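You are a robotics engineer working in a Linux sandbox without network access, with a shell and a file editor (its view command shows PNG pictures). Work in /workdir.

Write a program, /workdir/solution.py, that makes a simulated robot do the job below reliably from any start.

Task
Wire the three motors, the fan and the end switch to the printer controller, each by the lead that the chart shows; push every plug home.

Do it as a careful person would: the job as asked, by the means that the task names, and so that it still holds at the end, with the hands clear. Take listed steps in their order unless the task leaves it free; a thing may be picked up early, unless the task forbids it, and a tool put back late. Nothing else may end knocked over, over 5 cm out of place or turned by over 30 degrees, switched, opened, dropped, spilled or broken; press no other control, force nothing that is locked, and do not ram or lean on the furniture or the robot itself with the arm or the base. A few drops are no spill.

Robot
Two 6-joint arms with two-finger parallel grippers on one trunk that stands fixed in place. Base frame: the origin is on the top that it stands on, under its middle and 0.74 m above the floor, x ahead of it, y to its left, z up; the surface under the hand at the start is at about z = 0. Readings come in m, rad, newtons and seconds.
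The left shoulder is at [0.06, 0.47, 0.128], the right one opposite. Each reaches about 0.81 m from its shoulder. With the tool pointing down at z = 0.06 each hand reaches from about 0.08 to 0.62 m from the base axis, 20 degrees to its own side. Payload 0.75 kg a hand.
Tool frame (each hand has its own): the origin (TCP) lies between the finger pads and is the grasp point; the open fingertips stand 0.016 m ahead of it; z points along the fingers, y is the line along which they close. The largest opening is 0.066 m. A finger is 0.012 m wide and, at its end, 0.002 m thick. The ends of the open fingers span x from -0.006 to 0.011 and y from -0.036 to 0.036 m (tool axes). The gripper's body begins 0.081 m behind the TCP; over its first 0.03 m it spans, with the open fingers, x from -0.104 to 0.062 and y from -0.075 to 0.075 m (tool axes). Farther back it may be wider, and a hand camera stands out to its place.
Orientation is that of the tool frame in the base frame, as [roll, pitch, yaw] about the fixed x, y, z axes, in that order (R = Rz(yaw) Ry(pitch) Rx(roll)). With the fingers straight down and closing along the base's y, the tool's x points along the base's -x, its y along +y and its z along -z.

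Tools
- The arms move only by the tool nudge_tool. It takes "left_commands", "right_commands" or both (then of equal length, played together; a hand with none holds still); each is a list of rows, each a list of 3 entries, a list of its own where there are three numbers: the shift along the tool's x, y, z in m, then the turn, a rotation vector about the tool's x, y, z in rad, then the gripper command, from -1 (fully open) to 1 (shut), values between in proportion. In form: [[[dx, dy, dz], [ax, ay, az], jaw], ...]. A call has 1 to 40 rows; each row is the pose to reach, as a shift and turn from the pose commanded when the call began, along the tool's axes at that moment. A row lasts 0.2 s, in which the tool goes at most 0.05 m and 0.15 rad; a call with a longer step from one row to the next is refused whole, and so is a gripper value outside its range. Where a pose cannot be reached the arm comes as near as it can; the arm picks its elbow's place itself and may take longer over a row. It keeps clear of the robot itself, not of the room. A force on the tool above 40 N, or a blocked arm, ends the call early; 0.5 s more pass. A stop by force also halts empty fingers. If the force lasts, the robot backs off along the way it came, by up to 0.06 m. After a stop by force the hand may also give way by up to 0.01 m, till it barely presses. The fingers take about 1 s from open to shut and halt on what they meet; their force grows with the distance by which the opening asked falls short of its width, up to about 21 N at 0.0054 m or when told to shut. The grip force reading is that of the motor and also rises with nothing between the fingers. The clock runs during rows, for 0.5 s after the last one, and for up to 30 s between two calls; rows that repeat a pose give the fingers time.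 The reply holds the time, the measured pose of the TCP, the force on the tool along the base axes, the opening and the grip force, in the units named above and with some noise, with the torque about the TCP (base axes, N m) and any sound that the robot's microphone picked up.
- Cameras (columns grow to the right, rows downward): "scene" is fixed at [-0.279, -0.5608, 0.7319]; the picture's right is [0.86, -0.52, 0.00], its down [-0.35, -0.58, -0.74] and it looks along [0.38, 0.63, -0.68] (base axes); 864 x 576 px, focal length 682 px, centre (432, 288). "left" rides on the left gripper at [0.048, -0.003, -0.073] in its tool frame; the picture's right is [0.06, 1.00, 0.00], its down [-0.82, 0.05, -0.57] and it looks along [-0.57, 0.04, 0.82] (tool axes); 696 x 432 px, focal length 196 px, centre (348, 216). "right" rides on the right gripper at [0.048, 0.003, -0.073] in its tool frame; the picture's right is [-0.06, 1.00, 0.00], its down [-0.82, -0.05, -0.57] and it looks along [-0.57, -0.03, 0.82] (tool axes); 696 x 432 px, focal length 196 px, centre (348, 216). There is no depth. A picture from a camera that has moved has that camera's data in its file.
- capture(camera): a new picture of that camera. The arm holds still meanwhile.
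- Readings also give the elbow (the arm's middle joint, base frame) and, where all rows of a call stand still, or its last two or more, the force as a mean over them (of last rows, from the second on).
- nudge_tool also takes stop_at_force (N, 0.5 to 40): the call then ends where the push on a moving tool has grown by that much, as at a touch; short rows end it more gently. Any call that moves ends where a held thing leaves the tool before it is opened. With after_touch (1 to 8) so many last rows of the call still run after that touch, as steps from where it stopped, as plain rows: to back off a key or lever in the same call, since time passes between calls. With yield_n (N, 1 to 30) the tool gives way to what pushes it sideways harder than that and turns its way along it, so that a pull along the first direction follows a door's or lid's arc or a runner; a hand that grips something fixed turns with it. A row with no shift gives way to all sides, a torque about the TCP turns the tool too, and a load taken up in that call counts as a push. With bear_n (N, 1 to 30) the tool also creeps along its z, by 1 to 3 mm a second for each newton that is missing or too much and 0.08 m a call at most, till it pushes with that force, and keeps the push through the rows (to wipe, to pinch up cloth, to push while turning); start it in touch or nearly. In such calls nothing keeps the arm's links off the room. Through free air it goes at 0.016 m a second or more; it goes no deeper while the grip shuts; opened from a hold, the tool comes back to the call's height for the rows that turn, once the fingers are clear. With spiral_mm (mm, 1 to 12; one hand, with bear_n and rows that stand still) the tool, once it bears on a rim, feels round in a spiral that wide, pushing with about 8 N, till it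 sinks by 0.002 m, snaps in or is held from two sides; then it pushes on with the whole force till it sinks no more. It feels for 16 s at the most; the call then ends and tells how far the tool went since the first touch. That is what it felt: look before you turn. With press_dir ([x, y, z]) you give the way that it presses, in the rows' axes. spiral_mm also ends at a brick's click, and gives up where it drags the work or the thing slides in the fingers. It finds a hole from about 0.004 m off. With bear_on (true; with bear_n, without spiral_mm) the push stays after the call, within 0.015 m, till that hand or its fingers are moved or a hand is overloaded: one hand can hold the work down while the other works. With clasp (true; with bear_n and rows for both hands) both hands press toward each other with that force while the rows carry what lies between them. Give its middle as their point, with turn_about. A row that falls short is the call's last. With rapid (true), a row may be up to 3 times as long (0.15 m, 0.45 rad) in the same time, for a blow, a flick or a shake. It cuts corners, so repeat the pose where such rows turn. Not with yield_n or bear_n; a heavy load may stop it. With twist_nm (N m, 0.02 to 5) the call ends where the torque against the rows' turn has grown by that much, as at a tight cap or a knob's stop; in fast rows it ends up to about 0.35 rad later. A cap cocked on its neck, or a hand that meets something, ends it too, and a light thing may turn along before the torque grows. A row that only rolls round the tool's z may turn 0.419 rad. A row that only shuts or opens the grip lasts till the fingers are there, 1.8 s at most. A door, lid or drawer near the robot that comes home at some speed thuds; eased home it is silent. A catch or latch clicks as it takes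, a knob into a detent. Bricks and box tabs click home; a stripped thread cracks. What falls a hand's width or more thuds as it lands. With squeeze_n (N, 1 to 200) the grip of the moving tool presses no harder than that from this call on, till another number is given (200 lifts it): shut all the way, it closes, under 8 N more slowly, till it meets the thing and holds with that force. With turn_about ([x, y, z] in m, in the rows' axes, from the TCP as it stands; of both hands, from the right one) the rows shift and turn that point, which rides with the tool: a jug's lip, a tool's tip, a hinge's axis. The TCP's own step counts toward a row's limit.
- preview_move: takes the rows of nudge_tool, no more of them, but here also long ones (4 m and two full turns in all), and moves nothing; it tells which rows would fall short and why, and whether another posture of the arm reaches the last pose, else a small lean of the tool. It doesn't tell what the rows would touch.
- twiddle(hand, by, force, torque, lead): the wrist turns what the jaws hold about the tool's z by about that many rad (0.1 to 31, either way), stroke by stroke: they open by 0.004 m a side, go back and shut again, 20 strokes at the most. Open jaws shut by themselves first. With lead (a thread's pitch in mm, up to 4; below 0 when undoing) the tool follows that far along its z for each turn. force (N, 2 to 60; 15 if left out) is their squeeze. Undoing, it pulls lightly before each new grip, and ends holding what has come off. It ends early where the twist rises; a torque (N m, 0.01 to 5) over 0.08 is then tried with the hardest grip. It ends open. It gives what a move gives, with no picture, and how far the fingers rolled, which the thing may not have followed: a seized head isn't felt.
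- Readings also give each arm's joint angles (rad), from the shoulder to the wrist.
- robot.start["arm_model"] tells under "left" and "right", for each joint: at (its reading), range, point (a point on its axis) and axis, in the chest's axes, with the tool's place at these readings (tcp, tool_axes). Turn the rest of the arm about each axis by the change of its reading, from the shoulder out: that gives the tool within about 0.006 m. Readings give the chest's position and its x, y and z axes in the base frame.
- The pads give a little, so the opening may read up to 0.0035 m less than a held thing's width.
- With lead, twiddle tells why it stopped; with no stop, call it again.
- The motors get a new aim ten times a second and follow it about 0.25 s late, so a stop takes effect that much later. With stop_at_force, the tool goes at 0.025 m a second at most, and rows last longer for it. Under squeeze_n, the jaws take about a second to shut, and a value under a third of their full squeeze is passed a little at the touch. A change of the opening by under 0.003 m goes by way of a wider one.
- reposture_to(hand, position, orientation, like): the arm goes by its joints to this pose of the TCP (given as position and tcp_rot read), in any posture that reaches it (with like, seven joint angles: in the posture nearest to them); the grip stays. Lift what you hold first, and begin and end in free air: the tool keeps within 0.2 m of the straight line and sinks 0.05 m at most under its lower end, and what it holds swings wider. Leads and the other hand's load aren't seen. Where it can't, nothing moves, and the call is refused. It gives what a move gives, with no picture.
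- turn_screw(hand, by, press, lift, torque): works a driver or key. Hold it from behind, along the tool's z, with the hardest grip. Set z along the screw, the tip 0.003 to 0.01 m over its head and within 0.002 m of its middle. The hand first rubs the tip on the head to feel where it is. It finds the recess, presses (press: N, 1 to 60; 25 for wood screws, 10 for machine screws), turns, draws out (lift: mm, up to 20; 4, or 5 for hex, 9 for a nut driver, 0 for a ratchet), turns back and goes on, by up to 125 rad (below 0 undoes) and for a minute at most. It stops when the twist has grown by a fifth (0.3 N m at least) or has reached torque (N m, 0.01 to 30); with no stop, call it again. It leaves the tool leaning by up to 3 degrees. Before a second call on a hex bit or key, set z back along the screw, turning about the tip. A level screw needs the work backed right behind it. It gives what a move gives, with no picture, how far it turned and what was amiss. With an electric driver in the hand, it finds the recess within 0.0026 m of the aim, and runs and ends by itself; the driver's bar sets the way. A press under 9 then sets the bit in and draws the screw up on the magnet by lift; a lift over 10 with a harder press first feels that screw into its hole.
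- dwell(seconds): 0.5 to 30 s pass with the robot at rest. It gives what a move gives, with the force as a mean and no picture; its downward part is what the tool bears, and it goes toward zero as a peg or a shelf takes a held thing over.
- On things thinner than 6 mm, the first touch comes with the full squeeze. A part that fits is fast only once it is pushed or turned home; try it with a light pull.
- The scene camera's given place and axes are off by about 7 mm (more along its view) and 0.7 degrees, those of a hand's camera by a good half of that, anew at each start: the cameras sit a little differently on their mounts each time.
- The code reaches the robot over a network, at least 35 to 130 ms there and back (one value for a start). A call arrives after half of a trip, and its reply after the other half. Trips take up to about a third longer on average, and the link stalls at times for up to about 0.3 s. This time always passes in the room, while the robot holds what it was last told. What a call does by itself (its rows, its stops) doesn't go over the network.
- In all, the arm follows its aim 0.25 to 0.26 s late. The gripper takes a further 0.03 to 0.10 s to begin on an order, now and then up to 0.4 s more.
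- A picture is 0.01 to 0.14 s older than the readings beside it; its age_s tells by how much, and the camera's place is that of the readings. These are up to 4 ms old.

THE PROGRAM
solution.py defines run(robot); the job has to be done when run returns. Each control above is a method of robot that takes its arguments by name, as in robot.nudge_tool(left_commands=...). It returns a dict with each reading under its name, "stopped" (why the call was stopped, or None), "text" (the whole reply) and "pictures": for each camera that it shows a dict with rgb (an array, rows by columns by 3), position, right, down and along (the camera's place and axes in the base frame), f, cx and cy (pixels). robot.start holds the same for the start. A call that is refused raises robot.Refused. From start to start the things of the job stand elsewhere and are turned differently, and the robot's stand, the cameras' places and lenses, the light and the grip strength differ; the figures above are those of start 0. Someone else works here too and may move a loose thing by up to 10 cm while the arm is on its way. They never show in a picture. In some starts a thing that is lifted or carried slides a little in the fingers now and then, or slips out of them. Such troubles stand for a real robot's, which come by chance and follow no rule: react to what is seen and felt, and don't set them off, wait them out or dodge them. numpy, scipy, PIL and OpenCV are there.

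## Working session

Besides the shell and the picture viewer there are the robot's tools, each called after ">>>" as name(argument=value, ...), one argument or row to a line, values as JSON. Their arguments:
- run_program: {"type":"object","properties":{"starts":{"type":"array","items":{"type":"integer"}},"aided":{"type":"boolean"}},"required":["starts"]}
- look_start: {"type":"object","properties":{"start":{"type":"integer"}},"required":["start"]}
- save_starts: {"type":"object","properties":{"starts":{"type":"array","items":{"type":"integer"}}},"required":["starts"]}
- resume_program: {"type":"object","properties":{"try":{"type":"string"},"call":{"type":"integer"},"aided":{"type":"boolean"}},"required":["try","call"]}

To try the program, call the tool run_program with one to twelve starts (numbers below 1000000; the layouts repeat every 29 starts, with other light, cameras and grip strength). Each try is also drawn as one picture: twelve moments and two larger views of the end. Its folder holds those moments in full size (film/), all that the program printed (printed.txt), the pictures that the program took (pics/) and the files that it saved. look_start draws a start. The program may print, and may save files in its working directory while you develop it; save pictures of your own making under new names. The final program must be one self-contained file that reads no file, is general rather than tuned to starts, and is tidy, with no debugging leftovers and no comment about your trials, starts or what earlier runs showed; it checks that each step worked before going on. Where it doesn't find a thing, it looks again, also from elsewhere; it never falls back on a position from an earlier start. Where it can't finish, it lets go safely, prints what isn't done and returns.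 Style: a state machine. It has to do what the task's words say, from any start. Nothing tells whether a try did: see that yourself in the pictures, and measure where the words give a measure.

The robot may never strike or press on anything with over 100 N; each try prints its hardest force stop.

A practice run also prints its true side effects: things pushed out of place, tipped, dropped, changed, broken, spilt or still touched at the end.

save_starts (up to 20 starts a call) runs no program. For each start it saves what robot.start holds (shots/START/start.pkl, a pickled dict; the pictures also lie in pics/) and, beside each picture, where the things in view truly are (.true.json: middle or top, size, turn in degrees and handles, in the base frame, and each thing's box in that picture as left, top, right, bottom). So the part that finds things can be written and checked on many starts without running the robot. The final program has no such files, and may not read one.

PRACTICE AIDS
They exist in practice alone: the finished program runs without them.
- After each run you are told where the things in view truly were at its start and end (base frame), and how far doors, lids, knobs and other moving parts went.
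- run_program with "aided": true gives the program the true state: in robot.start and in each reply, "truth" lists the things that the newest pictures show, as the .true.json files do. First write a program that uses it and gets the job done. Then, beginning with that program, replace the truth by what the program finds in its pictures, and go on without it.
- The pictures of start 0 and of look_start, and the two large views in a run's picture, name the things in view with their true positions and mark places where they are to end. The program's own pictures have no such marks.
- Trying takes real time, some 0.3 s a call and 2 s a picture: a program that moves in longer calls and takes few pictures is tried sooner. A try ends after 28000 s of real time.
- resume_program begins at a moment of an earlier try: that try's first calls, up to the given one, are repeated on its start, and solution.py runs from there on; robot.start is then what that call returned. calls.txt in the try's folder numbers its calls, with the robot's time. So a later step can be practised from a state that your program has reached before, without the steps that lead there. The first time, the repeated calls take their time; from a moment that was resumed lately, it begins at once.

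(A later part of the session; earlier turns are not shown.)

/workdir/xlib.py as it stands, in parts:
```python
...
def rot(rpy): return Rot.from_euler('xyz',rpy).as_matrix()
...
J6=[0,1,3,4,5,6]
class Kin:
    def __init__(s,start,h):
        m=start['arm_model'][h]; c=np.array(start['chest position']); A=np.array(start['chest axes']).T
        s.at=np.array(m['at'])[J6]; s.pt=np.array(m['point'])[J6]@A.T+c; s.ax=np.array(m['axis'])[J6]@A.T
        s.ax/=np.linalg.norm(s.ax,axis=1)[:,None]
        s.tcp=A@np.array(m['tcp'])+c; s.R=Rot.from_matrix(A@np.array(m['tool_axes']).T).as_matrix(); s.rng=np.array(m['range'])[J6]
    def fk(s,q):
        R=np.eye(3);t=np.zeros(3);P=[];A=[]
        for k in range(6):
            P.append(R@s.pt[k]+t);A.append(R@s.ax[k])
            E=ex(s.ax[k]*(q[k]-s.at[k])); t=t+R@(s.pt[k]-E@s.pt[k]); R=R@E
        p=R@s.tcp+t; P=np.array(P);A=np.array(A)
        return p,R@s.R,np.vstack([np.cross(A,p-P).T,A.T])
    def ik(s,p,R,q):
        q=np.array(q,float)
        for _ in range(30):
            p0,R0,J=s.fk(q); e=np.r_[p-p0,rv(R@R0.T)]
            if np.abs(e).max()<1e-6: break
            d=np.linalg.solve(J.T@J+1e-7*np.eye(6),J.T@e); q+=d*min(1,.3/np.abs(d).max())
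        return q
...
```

>>> run_program(
  starts=[0,1,6,9],
  aided=true,
)

```text
start 0: the program ran to its end; ended at 122 s after 108 calls; force stops 0; side effects: none; picture: runs/005_start0/film.png
truly, at the start (base frame, m): red lead middle [0.066, -0.079, 0.003]; red plug middle [0.176, -0.022, 0.006], turned -81.0 degrees; red plug middle [0.188, -0.101, 0.006], turned -81.0 degrees; blue lead middle [0.076, 0.287, 0.003]; blue plug middle [0.177, 0.358, 0.006], turned -73.0 degrees; blue plug middle [0.201, 0.281, 0.006], turned -74.0 degrees; green lead middle [0.081, 0.214, 0.003]; green plug middle [0.195, 0.218, 0.006], turned -110.0 degrees; green plug middle [0.194, 0.152, 0.006], turned -104.0 degrees; yellow lead middle [0.011, -0.24, 0.003]; yellow plug middle [0.135, -0.242, 0.006], turned -110.0 degrees; yellow plug middle [0.107, -0.317, 0.006], turned -110.0 degrees; purple lead middle [0.116, -0.01, 0.003]; purple plug middle [0.208, 0.069, 0.006], turned -69.0 degrees; purple plug middle [0.236, -0.006, 0.006], turned -69.0 degrees; wiring chart middle [0.508, -0.033, 0.133], turned -96.0 degrees
truly, at the end (base frame, m): red lead middle [0.066, -0.079, 0.003]; red plug middle [0.176, -0.022, 0.006], turned -81.0 degrees; red plug middle [0.188, -0.101, 0.006], turned -81.0 degrees; blue lead middle [0.076, 0.287, 0.003]; blue plug middle [0.177, 0.358, 0.006], turned -73.0 degrees; blue plug middle [0.201, 0.281, 0.006], turned -74.0 degrees; green lead middle [0.081, 0.214, 0.003]; green plug middle [0.195, 0.218, 0.006], turned -110.0 degrees; green plug middle [0.194, 0.152, 0.006], turned -104.0 degrees; yellow lead middle [0.011, -0.24, 0.003]; yellow plug middle [0.135, -0.242, 0.006], turned -110.0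 degrees; yellow plug middle [0.107, -0.317, 0.006], turned -110.0 degrees; purple lead middle [0.116, -0.01, 0.003]; purple plug middle [0.208, 0.069, 0.006], turned -69.0 degrees; purple plug middle [0.236, -0.006, 0.006], turned -69.0 degrees

start 1: the program ran to its end; ended at 120 s after 108 calls; force stops 0; side effects: none; picture: runs/005_start1/film.png
truly, at the start (base frame, m): red lead middle [0.051, -0.06, 0.003]; red plug middle [0.173, -0.082, 0.006], turned -119.0 degrees; red plug middle [0.135, -0.152, 0.006], turned -119.0 degrees; blue lead middle [0.127, 0.376, 0.003]; blue plug middle [0.249, 0.357, 0.006], turned -118.0 degrees; blue plug middle [0.212, 0.286, 0.006], turned -118.0 degrees; green lead middle [0.059, 0.198, 0.004]; green plug middle [0.154, 0.277, 0.006], turned -70.0 degrees; green plug middle [0.18, 0.211, 0.006], turned -64.0 degrees; yellow lead middle [0.064, -0.238, 0.003]; yellow plug middle [0.182, -0.203, 0.006], turned -92.0 degrees; yellow plug middle [0.179, -0.283, 0.006], turned -92.0 degrees; purple lead middle [0.082, 0.14, 0.003]; purple plug middle [0.204, 0.119, 0.006], turned -114.0 degrees; purple plug middle [0.166, 0.049, 0.006], turned -118.0 degrees; wiring chart middle [0.512, 0.097, 0.133], turned -92.0 degrees
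truly, at the end (base frame, m): red lead middle [0.051, -0.06, 0.003]; red plug middle [0.173, -0.082, 0.006], turned -119.0 degrees; red plug middle [0.135, -0.152, 0.006], turned -119.0 degrees; blue lead middle [0.127, 0.376, 0.003]; blue plug middle [0.249, 0.357, 0.006], turned -118.0 degrees; blue plug middle [0.212, 0.286, 0.006], turned -118.0 degrees; green lead middle [0.059, 0.198, 0.004]; green plug middle [0.154, 0.277, 0.006], turned -70.0 degrees; green plug middle [0.18, 0.211, 0.006], turned -64.0 degrees; yellow lead middle [0.064, -0.238, 0.003]; yellow plug middle [0.182, -0.203, 0.006], turned -92.0 degrees; yellow plug middle [0.179, -0.283, 0.006], turned -92.0 degrees; purple lead middle [0.082, 0.14, 0.003]; purple plug middle [0.204, 0.119, 0.006], turned -114.0 degrees; purple plug middle [0.166, 0.049, 0.006], turned -118.0 degrees; wiring chart middle [0.512, 0.097, 0.133], turned -92.0 degrees

start 6: the program ran to its end; ended at 118 s after 108 calls; force stops 0; side effects: none; picture: runs/005_start6/film.png
truly, at the start (base frame, m): red lead middle [0.047, -0.208, 0.003]; red plug middle [0.139, -0.124, 0.006], turned -69.0 degrees; red plug middle [0.17, -0.198, 0.006], turned -68.0 degrees; blue lead middle [0.062, 0.266, 0.003]; blue plug middle [0.132, 0.368, 0.006], turned -53.0 degrees; blue plug middle [0.18, 0.304, 0.006], turned -53.0 degrees; green lead middle [0.065, 0.1, 0.003]; green plug middle [0.158, 0.181, 0.006], turned -67.0 degrees; green plug middle [0.189, 0.107, 0.006], turned -69.0 degrees; yellow lead middle [-0.024, -0.235, 0.002]; yellow plug middle [0.09, -0.182, 0.006], turned -81.0 degrees; yellow plug middle [0.096, -0.265, 0.006], turned -84.0 degrees; purple lead middle [0.076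, -0.003, 0.004]; purple plug middle [0.2, 0.003, 0.006], turned -105.0 degrees; purple plug middle [0.178, -0.073, 0.006], turned -104.0 degrees; wiring chart middle [0.517, -0.089, 0.133], turned -87.0 degrees
truly, at the end (base frame, m): red lead middle [0.047, -0.208, 0.003]; red plug middle [0.139, -0.124, 0.006], turned -69.0 degrees; red plug middle [0.17, -0.198, 0.006], turned -68.0 degrees; blue lead middle [0.062, 0.266, 0.003]; blue plug middle [0.132, 0.368, 0.006], turned -53.0 degrees; blue plug middle [0.18, 0.304, 0.006], turned -53.0 degrees; green lead middle [0.065, 0.1, 0.003]; green plug middle [0.158, 0.181, 0.006], turned -67.0 degrees; green plug middle [0.189, 0.107, 0.006], turned -69.0 degrees; yellow lead middle [-0.024, -0.235, 0.002]; yellow plug middle [0.09, -0.182, 0.006], turned -81.0 degrees; yellow plug middle [0.096, -0.265, 0.006], turned -84.0 degrees; purple lead middle [0.076, -0.003, 0.004]; purple plug middle [0.2, 0.003, 0.006], turned -105.0 degrees; purple plug middle [0.178, -0.073, 0.006], turned -104.0 degrees; wiring chart middle [0.517, -0.089, 0.133], turned -87.0 degrees

start 9: the program ran to its end; ended at 129 s after 108 calls; force stops 0; side effects: none; picture: runs/005_start9/film.png
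truly, at the start (base frame, m): red lead middle [0.022, -0.015, 0.003]; red plug middle [0.143, 0.013, 0.006], turned -97.0 degrees; red plug middle [0.133, -0.076, 0.006], turned -100.0 degrees; blue lead middle [0.125, 0.273, 0.003]; blue plug middle [0.238, 0.324, 0.006], turned -85.0 degrees; blue plug middle [0.246, 0.244, 0.006], turned -85.0 degrees; green lead middle [0.101, 0.1, 0.003]; green plug middle [0.191, 0.185, 0.006], turned -65.0 degrees; green plug middle [0.224, 0.112, 0.006], turned -65.0 degrees; yellow lead middle [0.01, -0.313, 0.003]; yellow plug middle [0.121, -0.257, 0.006], turned -82.0 degrees; yellow plug middle [0.132, -0.336, 0.006], turned -82.0 degrees; purple lead middle [0.136, -0.083, 0.003]; purple plug middle [0.249, -0.03, 0.006], turned -84.0 degrees; purple plug middle [0.257, -0.11, 0.006], turned -85.0 degrees; wiring chart middle [0.52, -0.025, 0.133], turned -87.0 degrees
truly, at the end (base frame, m): red lead middle [0.022, -0.015, 0.003]; red plug middle [0.143, 0.013, 0.006], turned -97.0 degrees; red plug middle [0.133, -0.076, 0.006], turned -100.0 degrees; blue lead middle [0.125, 0.273, 0.003]; blue plug middle [0.238, 0.324, 0.006], turned -85.0 degrees; blue plug middle [0.246, 0.244, 0.006], turned -85.0 degrees; green lead middle [0.101, 0.1, 0.003]; green plug middle [0.191, 0.185, 0.006], turned -65.0 degrees; green plug middle [0.224, 0.112, 0.006], turned -65.0 degrees; yellow lead middle [0.01, -0.313, 0.003]; yellow plug middle [0.121, -0.257, 0.006], turned -82.0 degrees; yellow plug middle [0.132, -0.336, 0.006], turned -82.0 degrees; purple lead middle [0.136, -0.083, 0.003]; purple plug middle [0.249, -0.03, 0.006], turned -84.0 degrees; purple plug middle [0.257, -0.11, 0.006], turned -85.0 degrees
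```

```bash
cd /workdir; python3 - <<'E'
import pickle,json,numpy as np,cv2,collections
D=collections.defaultdict(list); T=[]
for s in range(20):
    st=pickle.load(open(f'shots/{s}/start.pkl','rb'))
    for c in ('left','right'):
        im=st['pictures'][c]['rgb'].astype(np.float32)
        top=im[:150].reshape(-1,3); g=top.mean(1); w=np.median(top[g>np.percentile(g,40)],0); T.append(w)
        b=im/w*w.mean()
        hsv=cv2.cvtColor(b/255,cv2.COLOR_RGB2HSV)
        for th in json.load(open(f'shots/{s}/pics/000_{c}.true.json'))['things']:
            if 'plug' in th['name']:
                l,t,r,bt=th['box']; h=hsv[t:bt,l:r].reshape(-1,3); h=h[h[:,1]>.3]
                if len(h)>120:
                    hh=(h[:,0]+30)%360-30
                    D[th['name']].append([np.median(hh),np.median(h[:,1]),np.median(h[:,2])*255/w.mean()])
for k,v in D.items(): print(k,len(v),np.round(np.percentile(v,[0,10,50,90,100],axis=0).T,2).tolist())
T=np.array(T); print(T.mean(1).round(), (T/T.mean(1)[:,None]).min(0),(T/T.mean(1)[:,None]).max(0))
E
```

```text
Traceback (most recent call last):
  File "<stdin>", line 12, in <module>
KeyError: 'box'
```

```bash
cd /workdir; python3 - <<'E'
import pickle,json,numpy as np,cv2,collections
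D=collections.defaultdict(list); T=[]
for s in range(20):
    st=pickle.load(open(f'shots/{s}/start.pkl','rb'))
    for c in ('left','right'):
        im=st['pictures'][c]['rgb'].astype(np.float32)
        top=im[:150].reshape(-1,3); g=top.mean(1); w=np.median(top[g>np.percentile(g,40)],0); T.append(w)
        b=im/w*w.mean()
        hsv=cv2.cvtColor(b/255,cv2.COLOR_RGB2HSV)
        for th in json.load(open(f'shots/{s}/pics/000_{c}.true.json'))['things']:
            if 'plug' in th['name'] and 'box' in th:
                l,t,r,bt=th['box']; h=hsv[t:bt,l:r].reshape(-1,3); h=h[h[:,1]>.3]
                if len(h)>120:
                    hh=(h[:,0]+30)%360-30
                    D[th['name']].append([np.median(hh),np.median(h[:,1]),np.median(h[:,2])*255/w.mean()])
for k,v in D.items(): print(k,len(v),np.round(np.percentile(v,[0,10,50,90,100],axis=0).T,2).tolist())
T=np.array(T); print(T.mean(1).round(), (T/T.mean(1)[:,None]).min(0),(T/T.mean(1)[:,None]).max(0))
E
```

```text
red plug 41 [[1.58, 1.76, 2.86, 3.6, 4.1], [0.51, 0.58, 0.64, 0.73, 0.78], [0.62, 0.93, 1.11, 1.18, 1.23]]
blue plug 29 [[213.0, 215.72, 219.73, 221.59, 222.07], [0.63, 0.69, 0.74, 0.79, 0.8], [0.87, 0.9, 0.99, 1.11, 1.15]]
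green plug 36 [[115.96, 116.51, 119.7, 123.81, 131.81], [0.32, 0.38, 0.51, 0.6, 0.63], [0.52, 0.77, 0.88, 0.97, 1.01]]
purple plug 44 [[263.5, 267.5, 269.71, 271.72, 272.65], [0.35, 0.39, 0.54, 0.63, 0.67], [0.8, 0.87, 0.94, 1.06, 1.13]]
yellow plug 20 [[46.54, 47.89, 49.77, 51.13, 51.42], [0.6, 0.63, 0.67, 0.72, 0.82], [0.88, 0.93, 1.23, 1.3, 1.32]]
[152. 142. 156. 157. 229. 187. 187. 162. 159. 179. 178. 161. 125. 153.
 151. 135. 182. 150. 170. 174. 173. 169. 129. 143. 136. 184. 147. 162.
 145. 176. 160. 164. 172. 160. 157. 150. 171. 182. 181. 171.] [0.92010313 0.9876543  0.9408284 ] [1.0473373 1.0230415 1.0592784]
```

```bash
cd /workdir; df -h . | tail -1; mkdir -p src; cat > src/a_base.py <<'E'
import itertools

import cv2
import numpy as np
from scipy.spatial.transform import Rotation

HANDS = ("left", "right")
SIDE = {"left": 1.0, "right": -1.0}
HUES = {"red": 3.0, "yellow": 50.0, "green": 120.0, "blue": 219.0, "purple": 270.0}
DEG = np.pi / 180
UP = np.array([0.0, 0.0, 1.0])

# A plug's frame lies in the middle of its coloured body: x toward the nose, z across the flat sides.
BODY = np.array([0.012, 0.008, 0.006])
NOSE = 0.008
BOOT = 0.009

# A socket's frame lies in the middle of its mouth: x inward, z up.
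SOCKET_Z = 0.030
COLLAR_DEPTH = 0.009
RIM = 0.0045
MOUTH_HEIGHT = 0.006
MOUTH_WIDTH = {"X": 0.0125, "Y": 0.0125, "Z": 0.0125, "STOP": 0.010, "FAN": 0.008}
ROW = np.array([0.265, 0.175, 0.08, 0.04, 0.0, -0.04, -0.08, -0.175, -0.265, -0.355])


# ---------------------------------------------------------------- geometry

def turn(vector):
    """Rotation matrix of a rotation vector."""
    return cv2.Rodrigues(np.asarray(vector, float))[0]


def angle_of(matrix):
    """Rotation vector of a rotation matrix."""
    return Rotation.from_matrix(matrix).as_rotvec()


def yawed(angle):
    return turn([0.0, 0.0, angle])


def attitude(yaw, tilt):
    """Tool axes with the fingers pointing down, leaning forward by tilt, and facing yaw."""
    return yawed(yaw) @ turn([0.0, -tilt, 0.0]) @ np.diag([-1.0, 1.0, -1.0])


def wrap(angle):
    return (angle + np.pi) % (2 * np.pi) - np.pi


class Pose:
    """A position p and axes R (columns)."""

    def __init__(self, p, R):
        self.p, self.R = np.array(p, float), np.array(R, float)

    def __matmul__(self, other):
        return Pose(self.p + self.R @ other.p, self.R @ other.R)

    def __call__(self, points):
        return np.asarray(points) @ self.R.T + self.p

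    def inverse(self):
        return Pose(-self.R.T @ self.p, self.R.T)

    def moved(self, step):
        """Shifted by step[:3] and turned by step[3:6], both in the outer axes."""
        return Pose(self.p + step[:3], turn(step[3:6]) @ self.R if len(step) > 3 else self.R)

    def nudged(self, step):
        """Shifted by step[:3] and turned by step[3:6], both in its own axes."""
        return self @ Pose(step[:3], turn(step[3:6]) if len(step) > 3 else np.eye(3))

    def to(self, other):
        """The step in the outer axes that leads to the other pose."""
        return np.r_[other.p - self.p, angle_of(other.R @ self.R.T)]

    @property
    def yaw(self):
        return np.arctan2(self.R[1, 0], self.R[0, 0])


def jacobian(function, x, step=1e-5):
    value = function(x)
    return value, np.stack([(function(x + d) - value) / step for d in np.eye(len(x)) * step], -1)


def box_corners(half):
    return np.array(list(itertools.product((-1, 1), repeat=3))) * half


def box_outline(middle, half, eye):
    """The edges of a box that bound its silhouette, each as (start, end, point inside, sign)."""
    edges = []
    for k in range(3):
        i, j = (k + 1) % 3, (k + 2) % 3
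        for a, b in itertools.product((-1, 1), repeat=2):
            if (a * (eye[i] - middle[i]) > half[i]) != (b * (eye[j] - middle[j]) > half[j]):
                corner = np.zeros(3)
                corner[i], corner[j] = a * half[i], b * half[j]
                along = np.eye(3)[k] * half[k]
                edges.append((middle + corner - along, middle + corner + along, middle, 1.0))
    return edges
E
cat > src/b_vision.py <<'E'


# ---------------------------------------------------------------- pictures

def camera_pose(picture):
    axes = np.array([picture["right"], picture["down"], picture["along"]], float).T
    return Pose(picture["position"], Rotation.from_matrix(axes).as_matrix())


def sample(image, points):
    """The image at sub-pixel places (NaN outside of it)."""
    grid = (points.reshape(points.shape[0], -1, 2) - 0.5).astype(np.float32)
    values = cv2.remap(image, grid, None, cv2.INTER_LINEAR, borderValue=np.nan)
    return values.reshape(points.shape[:-1])


class View:
    """A hand camera's picture, balanced so that the table is white, and where it was taken from."""

    def __init__(self, picture, pose):
        self.pose, self.f = pose, picture["f"]
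        self.centre = np.array([picture["cx"], picture["cy"]])
        rgb = picture["rgb"].astype(np.float32)
        table = rgb[:150:2, ::2].reshape(-1, 3)
        level = table.min(1)
        self.rgb = rgb / np.maximum(np.median(table[level >= np.median(level)], 0), 1.0)
        self.grey = self.rgb.mean(2)
        red, green, blue = np.moveaxis(self.rgb, 2, 0)
        self.chroma = (red - (green + blue) / 2) + 1j * np.float32(0.866) * (green - blue)
        self.saturation = np.abs(self.chroma) / (self.rgb.max(2) + 0.08)

    def project(self, points, pose=None):
        pose = pose or self.pose
        local = (np.asarray(points) - pose.p) @ pose.R
        return self.centre + self.f * local[..., :2] / np.maximum(local[..., 2:], 1e-3)

    def rays(self, pixels):
        flat = (np.asarray(pixels, float) - self.centre) / self.f
        return np.concatenate([flat, np.ones_like(flat[..., :1])], -1) @ self.pose.R.T

    def at_height(self, pixels, z):
        rays = self.rays(pixels)
        return self.pose.p + rays * (z - self.pose.p[2]) / np.minimum(rays[..., 2:], -1e-3)

    def scale(self, points):
        """Pixels to a metre at these points."""
        return self.f / np.maximum((np.asarray(points) - self.pose.p) @ self.pose.R[:, 2], 1e-3)

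    def shows(self, points, margin=4):
        pixels = self.project(points)
        return np.all((pixels > margin) & (pixels < 2 * self.centre - margin), -1)

    def tint(self, colour):
        """How strongly each pixel has this colour."""
        turned = self.chroma * np.exp(-1j * HUES[colour] * DEG)
        return (turned.real - np.abs(turned.imag)).clip(0).astype(np.float32)

    def mask(self, colour):
        off = np.abs(np.angle(self.chroma * np.exp(-1j * HUES[colour] * DEG)))
        return (off < 24 * DEG) & (self.saturation > 0.2)


def fit_edges(view, image, outline, start, spread, reaches, hidden=None):
    """Moves a model so that its edges lie on those of the image.

    outline(eye) lists the model's edges, spread is how far the model may shift and turn in its own
    axes, and hidden(pose, pixels) marks places to leave out. Returns the pose and the share of the
    edges that were found where the model has them."""
    spread, step = np.asarray(spread, float), np.zeros(6)
    fractions = np.array([0.14, 0.32, 0.5, 0.68, 0.86])
    for reach in reaches:
        pose = start.nudged(step)
        first, last, inner, sign = map(np.array, zip(*outline(pose.inverse()(view.pose.p))))
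        points = first[:, None] + (last - first)[:, None] * fractions[:, None]
        pixels = view.project(pose(points))
        along = pixels[:, -1] - pixels[:, 0]
        length = np.linalg.norm(along, axis=1) + 1e-6
        normal = along[:, ::-1] * [1, -1] / length[:, None]
        normal *= (sign * np.sign(((pixels[:, 0] - view.project(pose(inner))) * normal).sum(1)))[:, None]
        across = np.arange(-reach - 2, reach + 2.01, 0.25)
        beside = along[:, None] * np.array([-0.08, 0.0, 0.08])[:, None]
        profile = sample(image, pixels[:, :, None, None] + beside[:, None, :, None]
                         + normal[:, None, None, None] * across[:, None]).mean(2)
        drop, across = np.nan_to_num(profile[..., :-4] - profile[..., 4:]), across[2:-2]
        best = np.argmax(drop * np.exp(-0.5 * (across / reach) ** 2) * (np.abs(across) <= reach), -1)
        peak = np.take_along_axis(drop, best[..., None], -1)
        mass = (drop - 0.3 * peak).clip(0) * (np.abs(across - across[best][..., None]) <= 1.5)
        found = pixels + normal[:, None] * ((mass * across).sum(-1) / (mass.sum(-1) + 1e-9))[..., None]
        usable = np.repeat(np.minimum(length / 12, 1.0)[:, None], len(fractions), 1)
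        if hidden:
            usable *= ~hidden(pose, pixels)
        strength = (peak[..., 0] / (0.25 * np.percentile(peak, 80) + 1e-6) - 0.3).clip(0, 1)
        weight = (usable * strength).ravel()

        def misses(x):
            return ((view.project(start.nudged(x)(points)) - found) * normal[:, None]).sum(-1).ravel()

        miss, slope = jacobian(misses, step)
        change = np.zeros(6)
        for tolerance in (reach, reach / 2, max(reach / 4, 0.35)):
            robust = weight / (1 + ((miss + slope @ change) / tolerance) ** 2) / 0.4 ** 2
            change = -np.linalg.solve(slope.T * robust @ slope + np.diag(spread ** -2),
                                      slope.T * robust @ miss + step / spread ** 2)
        step = step + change
    good = (np.abs(miss + slope @ change) < 0.8) * weight
    return start.nudged(step), good.sum() / (usable.sum() + 1e-6)


# ---------------------------------------------------------------- plugs

def fit_plug(view, colour, start, spread, reaches=(4, 3, 2, 1.5, 1.5)):
    def behind_boot(pose, pixels):
        root, end = view.project(pose([[-BODY[0], 0, 0], [-BODY[0] - BOOT - 0.01, 0, 0]]))
        along = (((pixels - root) @ (end - root)) / ((end - root) @ (end - root) + 1e-6)).clip(0, 1)
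        gap = np.linalg.norm(pixels - root - along[..., None] * (end - root), axis=-1)
        return gap < 0.0042 * view.scale(pose.p) + 0.5

    return fit_edges(view, view.tint(colour), lambda eye: box_outline(np.zeros(3), BODY, eye),
                     start, spread, reaches, behind_boot)


def lying(x, y, yaw, on_edge=False):
    return Pose([x, y, BODY[1] if on_edge else BODY[2]], yawed(yaw) @ turn([on_edge * np.pi / 2, 0, 0]))


def match_body(view, evidence, guess):
    """The lying pose near a guessed place whose silhouette best covers the evidence, and its score."""
    scale = view.scale(guess)
    zoom = min(1.0, 900.0 / scale)
    middle = view.project(guess)
    half = int(np.abs(view.project(guess + box_corners([0.016, 0.016, 0.008])) - middle).max() * zoom) + 3
    slack = int(0.010 * scale * zoom) + 1
    wide = half + slack
    warp = np.array([[zoom, 0, wide - (middle[0] - 0.5) * zoom], [0, zoom, wide - (middle[1] - 0.5) * zoom]])
    patch = cv2.warpAffine(evidence, warp, (2 * wide + 1, 2 * wide + 1))
    ring = np.ones((2 * max(1, round(0.0025 * scale * zoom)) + 1,) * 2, np.uint8)
    best = (-1.0, None)
    for yaw, on_edge in itertools.product(np.arange(0, 180, 12) * DEG, (False, True)):
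        pose = lying(guess[0], guess[1], yaw, on_edge)
        hull = cv2.convexHull((((view.project(pose(box_corners(BODY - 0.0003))) - middle) * zoom + half)
                               * 16).astype(np.int32))
        inside = cv2.fillConvexPoly(np.zeros((2 * half + 1,) * 2, np.uint8), hull, 255, cv2.LINE_AA, 4)
        around = cv2.dilate(inside, ring) - inside
        template = (inside / inside.sum() - around / max(around.sum(), 1)).astype(np.float32)
        _, score, _, place = cv2.minMaxLoc(cv2.matchTemplate(patch, template, cv2.TM_CCORR))
        score -= 0.02 * on_edge
        if score > best[0]:
            spot = view.at_height(view.project(pose.p) + (np.array(place) - slack) / zoom, pose.p[2])
            best = (score, lying(spot[0], spot[1], yaw, on_edge))
    return best


def nose_first(view, pose):
    """Turns a plug's pose round if its dark boot lies where its white nose should."""
    reach = BODY[0] + np.array([0.003, 0.005, 0.007])
    places = np.array([[[sign * r, 0, 0] for r in reach] for sign in (1, -1)])
    ahead, behind = np.nan_to_num(sample(view.rgb.max(2), view.project(pose(places))), nan=0.6).min(1)
    if ahead < behind:
        pose = Pose(pose.p, yawed(np.pi) @ pose.R)
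    return pose, abs(ahead - behind)


class Plug:
    def __init__(self, colour, pose, score):
        self.colour, self.pose, self.score = colour, pose, score

    @property
    def on_edge(self):
        return abs(self.pose.R[2, 2]) < abs(self.pose.R[2, 1])


def find_plugs(view, colours, on_table):
    """The plugs that lie on the table; on_table(point) tells where to look."""
    plugs = []
    rows, columns = np.indices(view.grey.shape)
    ground = view.at_height(np.stack([columns, rows], -1) + 0.5, BODY[2])
    scale = view.scale(ground)
    region = on_table(ground) & (scale > 380)
    for colour in colours:
        mask = view.mask(colour) & region
        if mask.sum() < 30:
            continue
        typical = np.percentile(view.saturation[mask], 70)
        mask &= view.saturation > 0.55 * typical
        evidence = np.where(mask, 1.0, 0.5 * (view.saturation > 0.3) * ~view.mask(colour)).astype(np.float32)
        thickness = cv2.distanceTransform(mask.astype(np.uint8), cv2.DIST_L2, 5) / scale
        for _ in range(6):
            row, column = np.unravel_index(np.argmax(thickness), thickness.shape)
            if thickness[row, column] < 0.0038:
                break
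            seed = ground[row, column]
            score, pose = match_body(view, evidence, seed)
            thickness[np.linalg.norm(ground - seed, axis=-1) < 0.010] = 0
            if score < 0.55:
                continue
            outline = cv2.convexHull(view.project(pose(box_corners(BODY + 0.002))).astype(np.int32))
            cv2.fillConvexPoly(thickness, outline, 0)
            pose, contrast = nose_first(view, pose)
            pose, share = fit_plug(view, colour, pose, [0.003, 0.003, 0.003, 0.05, 0.05, 0.2])
            if share > 0.35 and view.shows(pose(box_corners(BODY)), 0).all():
                plugs.append(Plug(colour, pose, score * share * min(1.0, 0.5 + 2 * contrast)))
    return plugs


# ---------------------------------------------------------------- sockets

def find_mouths(view):
    """Pixels in the middle of dark oblongs that are framed in white, with their areas."""
    grey = cv2.resize(view.rgb.min(2), None, fx=2, fy=2, interpolation=cv2.INTER_CUBIC)
    white = cv2.dilate(cv2.GaussianBlur(grey, (0, 0), 1.5), np.ones((25, 25), np.uint8))
    mouths = []
    for level in (0.5, 0.33, 0.66):
        count, labels, stats, middles = cv2.connectedComponentsWithStats(
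            (grey < level * white).astype(np.uint8), connectivity=4)
        for k in range(1, count):
            x, y, w, h, area = stats[k]
            if not 24 < area < 2600 or w < 0.7 * h or area < 0.45 * w * h or min(x, y) == 0:
                continue
            middle = (middles[k] + 0.5) / 2
            if any(np.linalg.norm(middle - other[:2]) < 3 for other in mouths):
                continue
            blob = np.argwhere(labels[y:y + h, x:x + w] == k)[:, ::-1].astype(np.int32)
            if area < 0.85 * cv2.contourArea(cv2.convexHull(blob)) or white[y + h // 2, x] < 0.4:
                continue
            mouths.append(np.r_[middle, area / 4])
    return np.array(mouths).reshape(-1, 3)


def socket_outline(width):
    half = np.array([COLLAR_DEPTH / 2, width / 2 + RIM, MOUTH_HEIGHT / 2 + RIM])
    mouth = np.array([[0, -1, -1], [0, 1, -1], [0, 1, 1], [0, -1, 1]]) * [0, width / 2, MOUTH_HEIGHT / 2]
    return lambda eye: (box_outline(half * [1, 0, 0], half, eye)
                        + [(mouth[k - 1], mouth[k], np.zeros(3), -1.0) for k in range(4)])


def match_mouths(view, mouths, points, shift, swing):
    """Pairs the mouths in a picture with the sockets at these points, for a camera whose pose is
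    known to within shift and swing. Returns {socket: mouth} and how well they agree."""
    def pixels(step):
        return view.project(points, view.pose.moved(step))

    prior = np.diag(np.array([shift] * 3 + [swing] * 3) ** 2)
    sight = points - view.pose.p
    area = 0.010 * MOUTH_HEIGHT * view.scale(points) ** 3 * np.abs(sight[:, 0]) / view.f
    sized = np.abs(np.log(mouths[None, :, 2] / area[:, None])) < 0.9

    def distances(step, covariance):
        predicted, slope = jacobian(pixels, step)
        spread = slope @ covariance @ slope.transpose(0, 2, 1) + 0.8 ** 2 * np.eye(2)
        miss = mouths[None, :, :2] - predicted[:, None]
        distance = np.einsum("sma,sab,smb->sm", miss, np.linalg.inv(spread), miss)
        return np.where(sized, distance, np.inf), np.log(np.linalg.det(spread))

    def settle(pairs, step):
        for _ in range(2):
            miss, slope = jacobian(
                lambda x: (pixels(x)[list(pairs)] - mouths[list(pairs.values()), :2]).ravel() / 0.8, step)
            covariance = np.linalg.inv(slope.T @ slope + np.linalg.inv(prior))
            step = step - covariance @ (slope.T @ miss + np.linalg.solve(prior, step))
        return step, covariance

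    best = ({}, 0.0)
    first, size = distances(np.zeros(6), prior)
    for socket, mouth in np.argwhere(first < 14):
        if best[0].get(socket) == mouth:
            continue
        pairs, merit, step = {socket: mouth}, 16 - first[socket, mouth] - size[socket], np.zeros(6)
        while True:
            step, covariance = settle(pairs, step)
            distance, sizes = distances(step, covariance)
            cost = np.where(distance < 14, distance + sizes[:, None], np.inf)
            cost[list(pairs)], cost[:, list(pairs.values())] = np.inf, np.inf
            a, b = np.unravel_index(np.argmin(cost), cost.shape)
            if cost[a, b] > 16:
                break
            pairs[a], merit = b, merit + 16 - cost[a, b]
        if merit > best[1]:
            best = (pairs, merit)
    return best
E
cat > lib.py <<'E'
import glob,pickle,sys
for _f in sorted(glob.glob('/workdir/src/[a-y]_*.py')): exec(compile(open(_f).read(),_f,'exec'))
np.set_printoptions(linewidth=200,suppress=True,precision=4)
E
cat > an1.py <<'E'
from lib import *
import time
out={}
for s in (0,1,6,9):
    L=pickle.load(open(f'runs/005_start{s}/log.pkl','rb')); rec=[]; truth={}
    for t,r,_ in L:
        for th in r.get('truth',[]):
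            if 'plug' in th['name']: truth[(th['name'].split()[0],tuple(th['centre']))]=th
    last=None;prev=None; t0=time.time()
    for t,r,cmd in L:
        if 'left_position' in r: prev,last=last,r
        if t!='r': continue
        (h,pic),=r['pictures'].items(); v=View(pic,camera_pose(pic))
        pl=find_plugs(v,HUES,lambda g:(g[...,0]<.285)&(g[...,0]>-.05)&(np.abs(g[...,1])<.6))
        obs=[]
        for p in pl:
            k=min((k for k in truth if k[0]==p.colour),key=lambda k:np.linalg.norm(p.pose.p-k[1]))
            obs.append((k,v.project(p.pose.p),p.pose.p-k[1],wrap(p.pose.yaw-(truth[k]['yaw']+90)*DEG)/DEG,p.score,p.on_edge,truth[k]['yaw']+90))
        rec.append(dict(h=h,pic=pic,read={k:v for k,v in last.items() if k not in('pictures','truth')},prev={k:v for k,v in prev.items() if k not in('pictures','truth')},plugs=obs,mouths=find_mouths(v)))
    out[s]=(L[0][1],rec)
    O=[o for r in rec for o in r['plugs']]
    print(s,len(O),time.time()-t0,'flips',sum(abs(o[3])>30 for o in O),'edge',sum(o[5] for o in O),'far',sum(np.linalg.norm(o[2])>.035 for o in O),'score',np.percentile([o[4] for o in O],[0,10,50,90]))
pickle.dump(out,open('an1.pkl','wb'))
E
python3 an1.py
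```

```text
/dev/vda        252G  1.9G   80G   3% /
0 162 121.83403730392456 flips 6 edge 15 far 6 score [0.1756 0.5152 0.7513 0.8341]
1 109 49.41916298866272 flips 6 edge 7 far 6 score [0.2285 0.5225 0.781  0.8608]
6 118 47.3177433013916 flips 8 edge 8 far 5 score [0.1312 0.3645 0.7698 0.8492]
9 172 53.87428665161133 flips 19 edge 7 far 12 score [0.1469 0.3687 0.6973 0.835 ]
```

```bash
cd /workdir; cat > an2.py <<'E'
import os; os.environ['OMP_NUM_THREADS']='1'
from lib import *
from xlib import Kin,rot,J6
from scipy.optimize import least_squares
D=pickle.load(open('an1.pkl','rb'))
def proj(P,pose): 
    l=(P-pose.p)@pose.R; return np.array([348,216])+196*l[...,:2]/l[...,2:]
def prep(s):
    start,rec=D[s]; K={h:Kin(start,h) for h in HANDS}
    for r in rec:
        h=r['h'];k=K[h]; T=Pose(r['read'][h+'_position'],rot(r['read'][h+'_tcp_rot']))
        r['cam']=camera_pose(r['pic']); r['q']=k.ik(T.p,T.R,np.array(r['read'][h+'_joint angles'])[J6]); r['T']=T
        r['dir']=np.clip((r['q']-np.array(r['prev'][h+'_joint angles'])[J6])/.02,-1,1)
        r['J']=k.fk(r['q'])[2]; r['mount']=T.inverse()@r['cam']
        ok=[o for o in r['plugs'] if o[4]>.6 and abs(o[3])<14 and np.linalg.norm(o[2])<.035]
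        r['pk']=[o[0] for o in ok]; r['uv']=np.array([o[1] for o in ok]).reshape(-1,2)
        r['P']=np.array([o[0][1] for o in ok]).reshape(-1,3); r['u']=np.array([[np.cos(o[6]*DEG),np.sin(o[6]*DEG),0] for o in ok]).reshape(-1,3)
    return K,rec
def campose(r,x):
    x=x[:12] if r['h']=='left' else x[12:24]
    T=r['T'].moved(r['J']@x[:6]); return T.nudged(x[6:12])@r['mount']
if __name__=='__main__':
  for s in D:
    K,rec=prep(s)
    print('mount',[np.std([r['mount'].p for r in rec if r['h']==h],0)*1e3 for h in HANDS])
    sig=np.tile([.04]*6+[.004]*3+[.01]*3,2)
    def res(x): return np.concatenate([(proj(r['P']+x[24]*r['u'],campose(r,x))-r['uv']).ravel() for r in rec]+[x[:24]/sig])
    f=least_squares(res,np.zeros(25),loss='soft_l1',x_scale=.01); x=f.x
    print(s,'rms',np.sqrt(np.mean(f.fun**2)),'med',np.median(np.abs(f.fun)),'c',x[24])
    for i in (0,12): print('  dq',x[i:i+6]/DEG,'cam',x[i+6:i+9]*1e3,x[i+9:i+12]/DEG)
    pts=[]
    for r in rec:
        v=View.__new__(View); v.pose=campose(r,x); v.f=196; v.centre=np.array([348,216])
        if len(r['mouths']): pts+=list(v.at_height(r['mouths'][:,:2],.03))
    pts=np.array(pts); pts=pts[(pts[:,0]>.26)&(pts[:,0]<.31)]; pts=pts[np.argsort(-pts[:,1])]
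    for g in np.split(pts,np.where(np.diff(pts[:,1])<-.008)[0]+1):
        if len(g)>3: print('    ',len(g),np.median(g,0)[:2],g.std(0)[:2])
E
python3 an2.py
```

```text
mount [array([0.2908, 0.1708, 0.2702]), array([0.3133, 0.1621, 0.1659])]
0 rms 1.4344181189853737 med 0.4987538858173082 c 0.0007762957318414252
  dq [ 1.1343 -0.665   0.6278 -2.185  -2.0563  0.9397] cam [ 1.0762 -2.5312 -2.5133] [-0.4164  0.3866 -0.0352]
  dq [-0.3882 -0.3969  0.36    0.4339  0.6905 -3.3828] cam [-0.6798  1.3684 -1.3493] [ 0.0633  0.4893 -0.1318]
     32 [0.2885 0.2691] [0.012  0.0179]
     4 [0.2894 0.2012] [0.0153 0.0034]
     45 [0.2883 0.175 ] [0.0091 0.0216]
     22 [0.2886 0.0808] [0.0061 0.0036]
     28 [0.2887 0.0405] [0.0077 0.0026]
     32 [0.2888 0.0002] [0.0084 0.0033]
     39 [ 0.2886 -0.0398] [0.0077 0.0057]
     29 [ 0.2888 -0.0796] [0.0078 0.0033]
     7 [ 0.2754 -0.1235] [0.0055 0.0078]
     41 [ 0.2886 -0.1752] [0.0114 0.0117]
     6 [ 0.2735 -0.2234] [0.013  0.0062]
     25 [ 0.2889 -0.2649] [0.0062 0.0065]
     6 [ 0.3048 -0.2867] [0.0163 0.0055]
     12 [ 0.2771 -0.3166] [0.0152 0.0086]
     20 [ 0.2889 -0.3508] [0.0043 0.0018]
mount [array([0.2691, 0.2597, 0.1906]), array([0.2667, 0.1996, 0.2459])]
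1 rms 0.7483367769762022 med 0.446542267820569 c 0.00023520894720823314
  dq [-0.0565 -0.0589 -0.1764 -0.2785  0.7577 -3.961 ] cam [-8.252   1.6805  4.3425] [0.2576 0.3064 0.1363]
  dq [ 0.846   0.5619 -0.099  -2.2642 -0.791  -1.0045] cam [-5.43    1.207   5.2187] [ 0.6166  0.3886 -0.0734]
     13 [0.2887 0.32  ] [0.0047 0.0033]
     4 [0.2882 0.2949] [0.0133 0.0022]
     9 [0.2776 0.2597] [0.0097 0.01  ]
     24 [0.2881 0.2249] [0.0056 0.003 ]
     48 [0.2875 0.1402] [0.0093 0.0268]
     25 [0.2879 0.0899] [0.0076 0.0037]
     27 [0.2876 0.0498] [0.0087 0.0049]
     4 [0.2628 0.0361] [0.0009 0.0023]
     31 [0.2878 0.0093] [0.004  0.0017]
     34 [ 0.2875 -0.0307] [0.0041 0.0014]
     11 [ 0.2795 -0.0649] [0.0111 0.0069]
     91 [ 0.2859 -0.1421] [0.0109 0.0426]
     6 [ 0.2796 -0.2447] [0.0107 0.0045]
     22 [ 0.2857 -0.297 ] [0.0107 0.0115]
mount [array([0.2467, 0.2674, 0.2118]), array([0.1814, 0.322 , 0.1729])]
6 rms 1.2046310261402355 med 0.6813124694630301 c -0.00015687501316338635
  dq [-0.2798  0.5147 -0.2794  0.226   1.2096  0.0564] cam [ 0.1223  0.2093 -2.4023] [ 0.1832 -0.2914  0.0158]
  dq [ 1.572  -0.0531 -0.2152 -2.7805 -1.6275  1.7689] cam [ 3.9585  0.3668 -2.0494] [ 0.4927 -0.3103  0.058 ]
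     50 [0.2865 0.2643] [0.0102 0.0237]
     56 [0.2864 0.1726] [0.0086 0.024 ]
     70 [0.287 0.061] [0.0088 0.0188]
     42 [0.287  0.0002] [0.0094 0.0087]
     44 [ 0.287  -0.0396] [0.0088 0.008 ]
     32 [ 0.2874 -0.0794] [0.0047 0.0019]
     5 [ 0.2726 -0.1077] [0.0053 0.0054]
     14 [ 0.2814 -0.1414] [0.0154 0.0118]
     26 [ 0.2881 -0.1746] [0.0061 0.0017]
     10 [ 0.2766 -0.2209] [0.013  0.0101]
     63 [ 0.2889 -0.3034] [0.0103 0.0371]
mount [array([0.2264, 0.2851, 0.2819]), array([0.3332, 0.1945, 0.1875])]
9 rms 0.8282013972441258 med 0.4173992603352584 c 0.0027565634103308653
  dq [-0.9679  0.0438 -0.2167  2.8923 -0.1947  2.1071] cam [-3.899   3.7367  7.4997] [ 0.364   0.1943 -0.1187]
  dq [ 1.3434  0.2054 -0.5613 -3.0461 -1.8971  0.6921] cam [ 7.9063  4.4692 -4.353 ] [ 1.245  -0.2497  0.0261]
     21 [0.2908 0.271 ] [0.0013 0.0012]
     21 [0.2906 0.2298] [0.0136 0.0139]
     36 [0.2907 0.1761] [0.0088 0.0043]
     11 [0.2948 0.1455] [0.0127 0.0084]
     26 [0.2906 0.0808] [0.0071 0.0031]
     28 [0.2907 0.0406] [0.0057 0.0038]
     35 [0.2906 0.0005] [0.0086 0.0039]
     37 [ 0.2906 -0.0392] [0.0082 0.004 ]
     31 [ 0.2906 -0.0794] [0.0051 0.0019]
     7 [ 0.2694 -0.1007] [0.0087 0.0035]
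     8 [ 0.2813 -0.1401] [0.013  0.0064]
     35 [ 0.2904 -0.1747] [0.0103 0.0051]
     47 [ 0.2871 -0.2666] [0.0125 0.0251]
     18 [ 0.2912 -0.3495] [0.0071 0.0026]
```

```bash
cd /workdir; sed -i 's/^ROW = .*/ROW = np.array([0.27, 0.175, 0.08, 0.04, 0.0, -0.04, -0.08, -0.175, -0.265, -0.35])/' src/a_base.py; cat > an3.py <<'E'
from an2 import *
OUT={}
for s,y0 in ((0,0),(1,.05),(6,0),(9,0)):
    K,rec=prep(s)
    sig=np.tile([.04]*6+[.006]*3+[.01]*3,2)
    def res(x): return np.concatenate([(proj(r['P']+.0005*r['u'],campose(r,x))-r['uv']).ravel() for r in rec]+[x[:24]/sig])
    x=least_squares(res,np.zeros(24),loss='soft_l1',x_scale=.01).x
    S=np.stack([np.full(10,.288),ROW+y0,np.full(10,.03)],1)
    for r in rec:
        v=View.__new__(View); v.pose=campose(r,x); v.f=196; v.centre=np.array([348,216])
        pairs,_=match_mouths(v,r['mouths'],S,.003,.01) if len(r['mouths']) else ({},0)
        r['si']=list(pairs); r['su']=r['mouths'][list(pairs.values()),:2]
    keys=sorted({k for r in rec for k in r['pk']}); 
    for r in rec: r['pi']=[keys.index(k) for k in r['pk']]
    def cp(r,x):
        o=0 if r['h']=='left' else 1
        T=r['T'].moved(r['J']@(x[12*o:12*o+6]+x[54:60]*r['dir']*BL+x[60:66]*r['g']*FL)); return T.nudged(x[12*o+6:12*o+12])@r['mount']
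    for r in rec: r['g']=r['J'][2]*10
    def res(x):
        SS=S+x[24:54].reshape(10,3); dp=np.c_[x[66:].reshape(-1,2),np.zeros(len(keys))]; out=[]
        for r in rec:
            c=cp(r,x); out+=[(proj(r['P']+.0005*r['u']+dp[r['pi']],c)-r['uv']).ravel(),(proj(SS[r['si']],c)-r['su']).ravel()]
        return np.concatenate(out+[x[:24]/sig*.4,x[24:54]/.01*.4,x[54:66]/.02*.4,x[66:]/.0005*.4])
    for BL,FL in ((0,0),(1,0),(1,1)):
        f=least_squares(res,np.r_[x,np.zeros(42+2*len(keys))],loss='cauchy',f_scale=.5,x_scale=.01,max_nfev=15)
        print(s,BL,FL,'n',len(f.fun),'med',np.median(np.abs(f.fun)).round(3),'p90',np.percentile(np.abs(f.fun),90).round(3),'bl',f.x[54:60]*1e3,'fl',f.x[60:66]*1e3)
    SS=S+f.x[24:54].reshape(10,3); print((SS-[0,y0,0]).T*1e3)
    for i in (0,12): print('  dq',f.x[i:i+6]/DEG,'cam',f.x[i+6:i+9]*1e3,f.x[i+9:i+12]/DEG)
    for r in rec: r['true']=cp(r,f.x)
    OUT[s]=(rec,SS,f.x)
pickle.dump(OUT,open('an3.pkl','wb'))
E
time python3 an3.py
```

```text
0 0 0 n 782 med 0.134 p90 0.431 bl [-0.  0. -0. -0.  0.  0.] fl [-0. -0.  0. -0. -0.  0.]
0 1 0 n 782 med 0.128 p90 0.422 bl [-0.0321  0.1148  0.1354 -0.0939  0.1928 -0.0148] fl [-0.  0. -0. -0.  0.  0.]
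0 1 1 n 782 med 0.113 p90 0.435 bl [-0.0407  0.2117  0.1145 -0.0686  0.1769 -0.0766] fl [-0.      0.313  -0.351  -0.7953 -0.1959  0.0112]
[[ 291.3683  290.589   289.7942  289.5225  289.2068  288.8712  288.5169  287.6861  286.9877  286.2605]
 [ 269.3315  174.2438   79.0261   39.066    -1.0145  -40.9843  -81.0571 -176.1742 -266.2442 -351.3083]
 [  30.3858   30.3777   30.4187   30.391    30.3846   30.4336   30.4559   30.6529   30.5801   30.7555]]
  dq [ 1.2702 -0.2935  0.2407 -2.3831 -1.758   0.6751] cam [ 0.1735 -2.1198 -2.4036] [-0.0118  0.3097 -0.1277]
  dq [-0.5944 -0.4201  0.4     0.5751  0.6579 -3.2197] cam [ 0.6797  1.6061 -1.7937] [ 0.2015  0.2311 -0.1161]
1 0 0 n 710 med 0.118 p90 0.498 bl [ 0. -0. -0.  0. -0.  0.] fl [ 0. -0. -0. -0. -0.  0.]
1 1 0 n 710 med 0.12 p90 0.471 bl [-0.0051 -0.0425 -0.0125  0.0381 -0.0879 -0.3177] fl [-0.  0. -0. -0. -0. -0.]
1 1 1 n 710 med 0.121 p90 0.438 bl [ 0.0101 -0.0119 -0.0777  0.0016 -0.0851 -0.1995] fl [ 0.      0.5674  0.0109  0.7034  0.8666 -0.3664]
[[ 287.5236  287.6305  287.9223  288.0506  288.2696  288.4669  288.5903  288.9565  289.16    289.7466]
 [ 269.5539  174.431    79.4567   39.4159   -0.577   -40.5412  -80.5819 -175.6906 -265.5207 -350.7148]
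 [  30.1321   29.9942   29.812    29.7448   29.5626   29.4443   29.4001   29.1988   29.2614   28.9266]]
  dq [-0.1575  0.3084 -0.3392 -0.141   0.699  -3.9344] cam [-7.0689  1.1961  3.1916] [ 0.0672 -0.062   0.0854]
  dq [ 0.9424  0.6705 -0.0548 -2.4004 -0.7648 -1.0595] cam [-6.0183  0.6903  4.9602] [ 0.4539  0.3731 -0.1387]
6 0 0 n 774 med 0.147 p90 0.495 bl [ 0. -0. -0.  0. -0. -0.] fl [ 0. -0. -0. -0.  0. -0.]
6 1 0 n 774 med 0.133 p90 0.499 bl [ 0.0971 -0.2236 -0.1088  0.0319  0.0035  0.1651] fl [ 0. -0.  0.  0. -0. -0.]
6 1 1 n 774 med 0.138 p90 0.45 bl [ 0.0492 -0.1551 -0.142  -0.0471  0.0481  0.1041] fl [-0.      0.366  -0.4761  0.0321 -0.2321 -0.0655]
[[ 286.7959  287.6112  288.8543  289.2755  289.8129  290.2506  290.7513  291.7912  292.7755  293.8569]
 [ 271.808   176.719    81.7569   41.7105    1.6222  -38.3091  -78.2734 -173.4022 -263.388  -348.6225]
 [  29.4878   29.7721   29.95     30.0719   30.1216   30.1801   30.2716   30.6217   30.8418   30.9934]]
  dq [-0.7206  0.1575 -0.0457  0.2614  0.9721  0.2768] cam [ 2.7076 -0.5514 -2.4093] [-0.0229 -0.476  -0.0198]
  dq [ 1.7772  0.1792 -0.478  -3.1951 -1.4939  1.6314] cam [ 1.4836 -0.8647 -0.5551] [-0.043   0.0852  0.0402]
9 0 0 n 796 med 0.153 p90 0.501 bl [-0.  0.  0.  0.  0. -0.] fl [-0. -0. -0.  0. -0. -0.]
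9 1 0 n 796 med 0.145 p90 0.486 bl [-0.2056 -0.0481  0.0267 -0.2136  0.102  -0.0484] fl [-0.  0. -0.  0. -0. -0.]
9 1 1 n 796 med 0.174 p90 0.725 bl [-0.2535  0.0802  0.0028 -0.1191  0.2498 -0.1399] fl [ 0.     -0.0414  0.1157  0.7077  0.0289  0.0007]
[[ 290.5062  291.5086  292.1011  292.37    292.6496  292.771   293.1726  293.4843  293.7196  294.365 ]
 [ 269.8147  174.9476   79.7326   39.6115   -0.5568  -40.6216  -80.8242 -176.0371 -266.0416 -351.1022]
 [  30.3552   30.027    29.9225   29.8821   29.794    29.853    29.7269   30.075    30.3969   30.3939]]
  dq [-1.1229 -0.1202 -0.1845  3.0165 -0.4283  2.0927] cam [-3.6956  2.9634  8.3253] [ 0.0052  0.0803 -0.158 ]
  dq [ 1.4086  0.1176 -0.5161 -3.2838 -1.626   0.7393] cam [ 6.5111  3.3431 -3.408 ] [ 0.8393 -0.0593 -0.1431]
real	2m45.494s
user	2m41.333s
sys	0m1.290s
```

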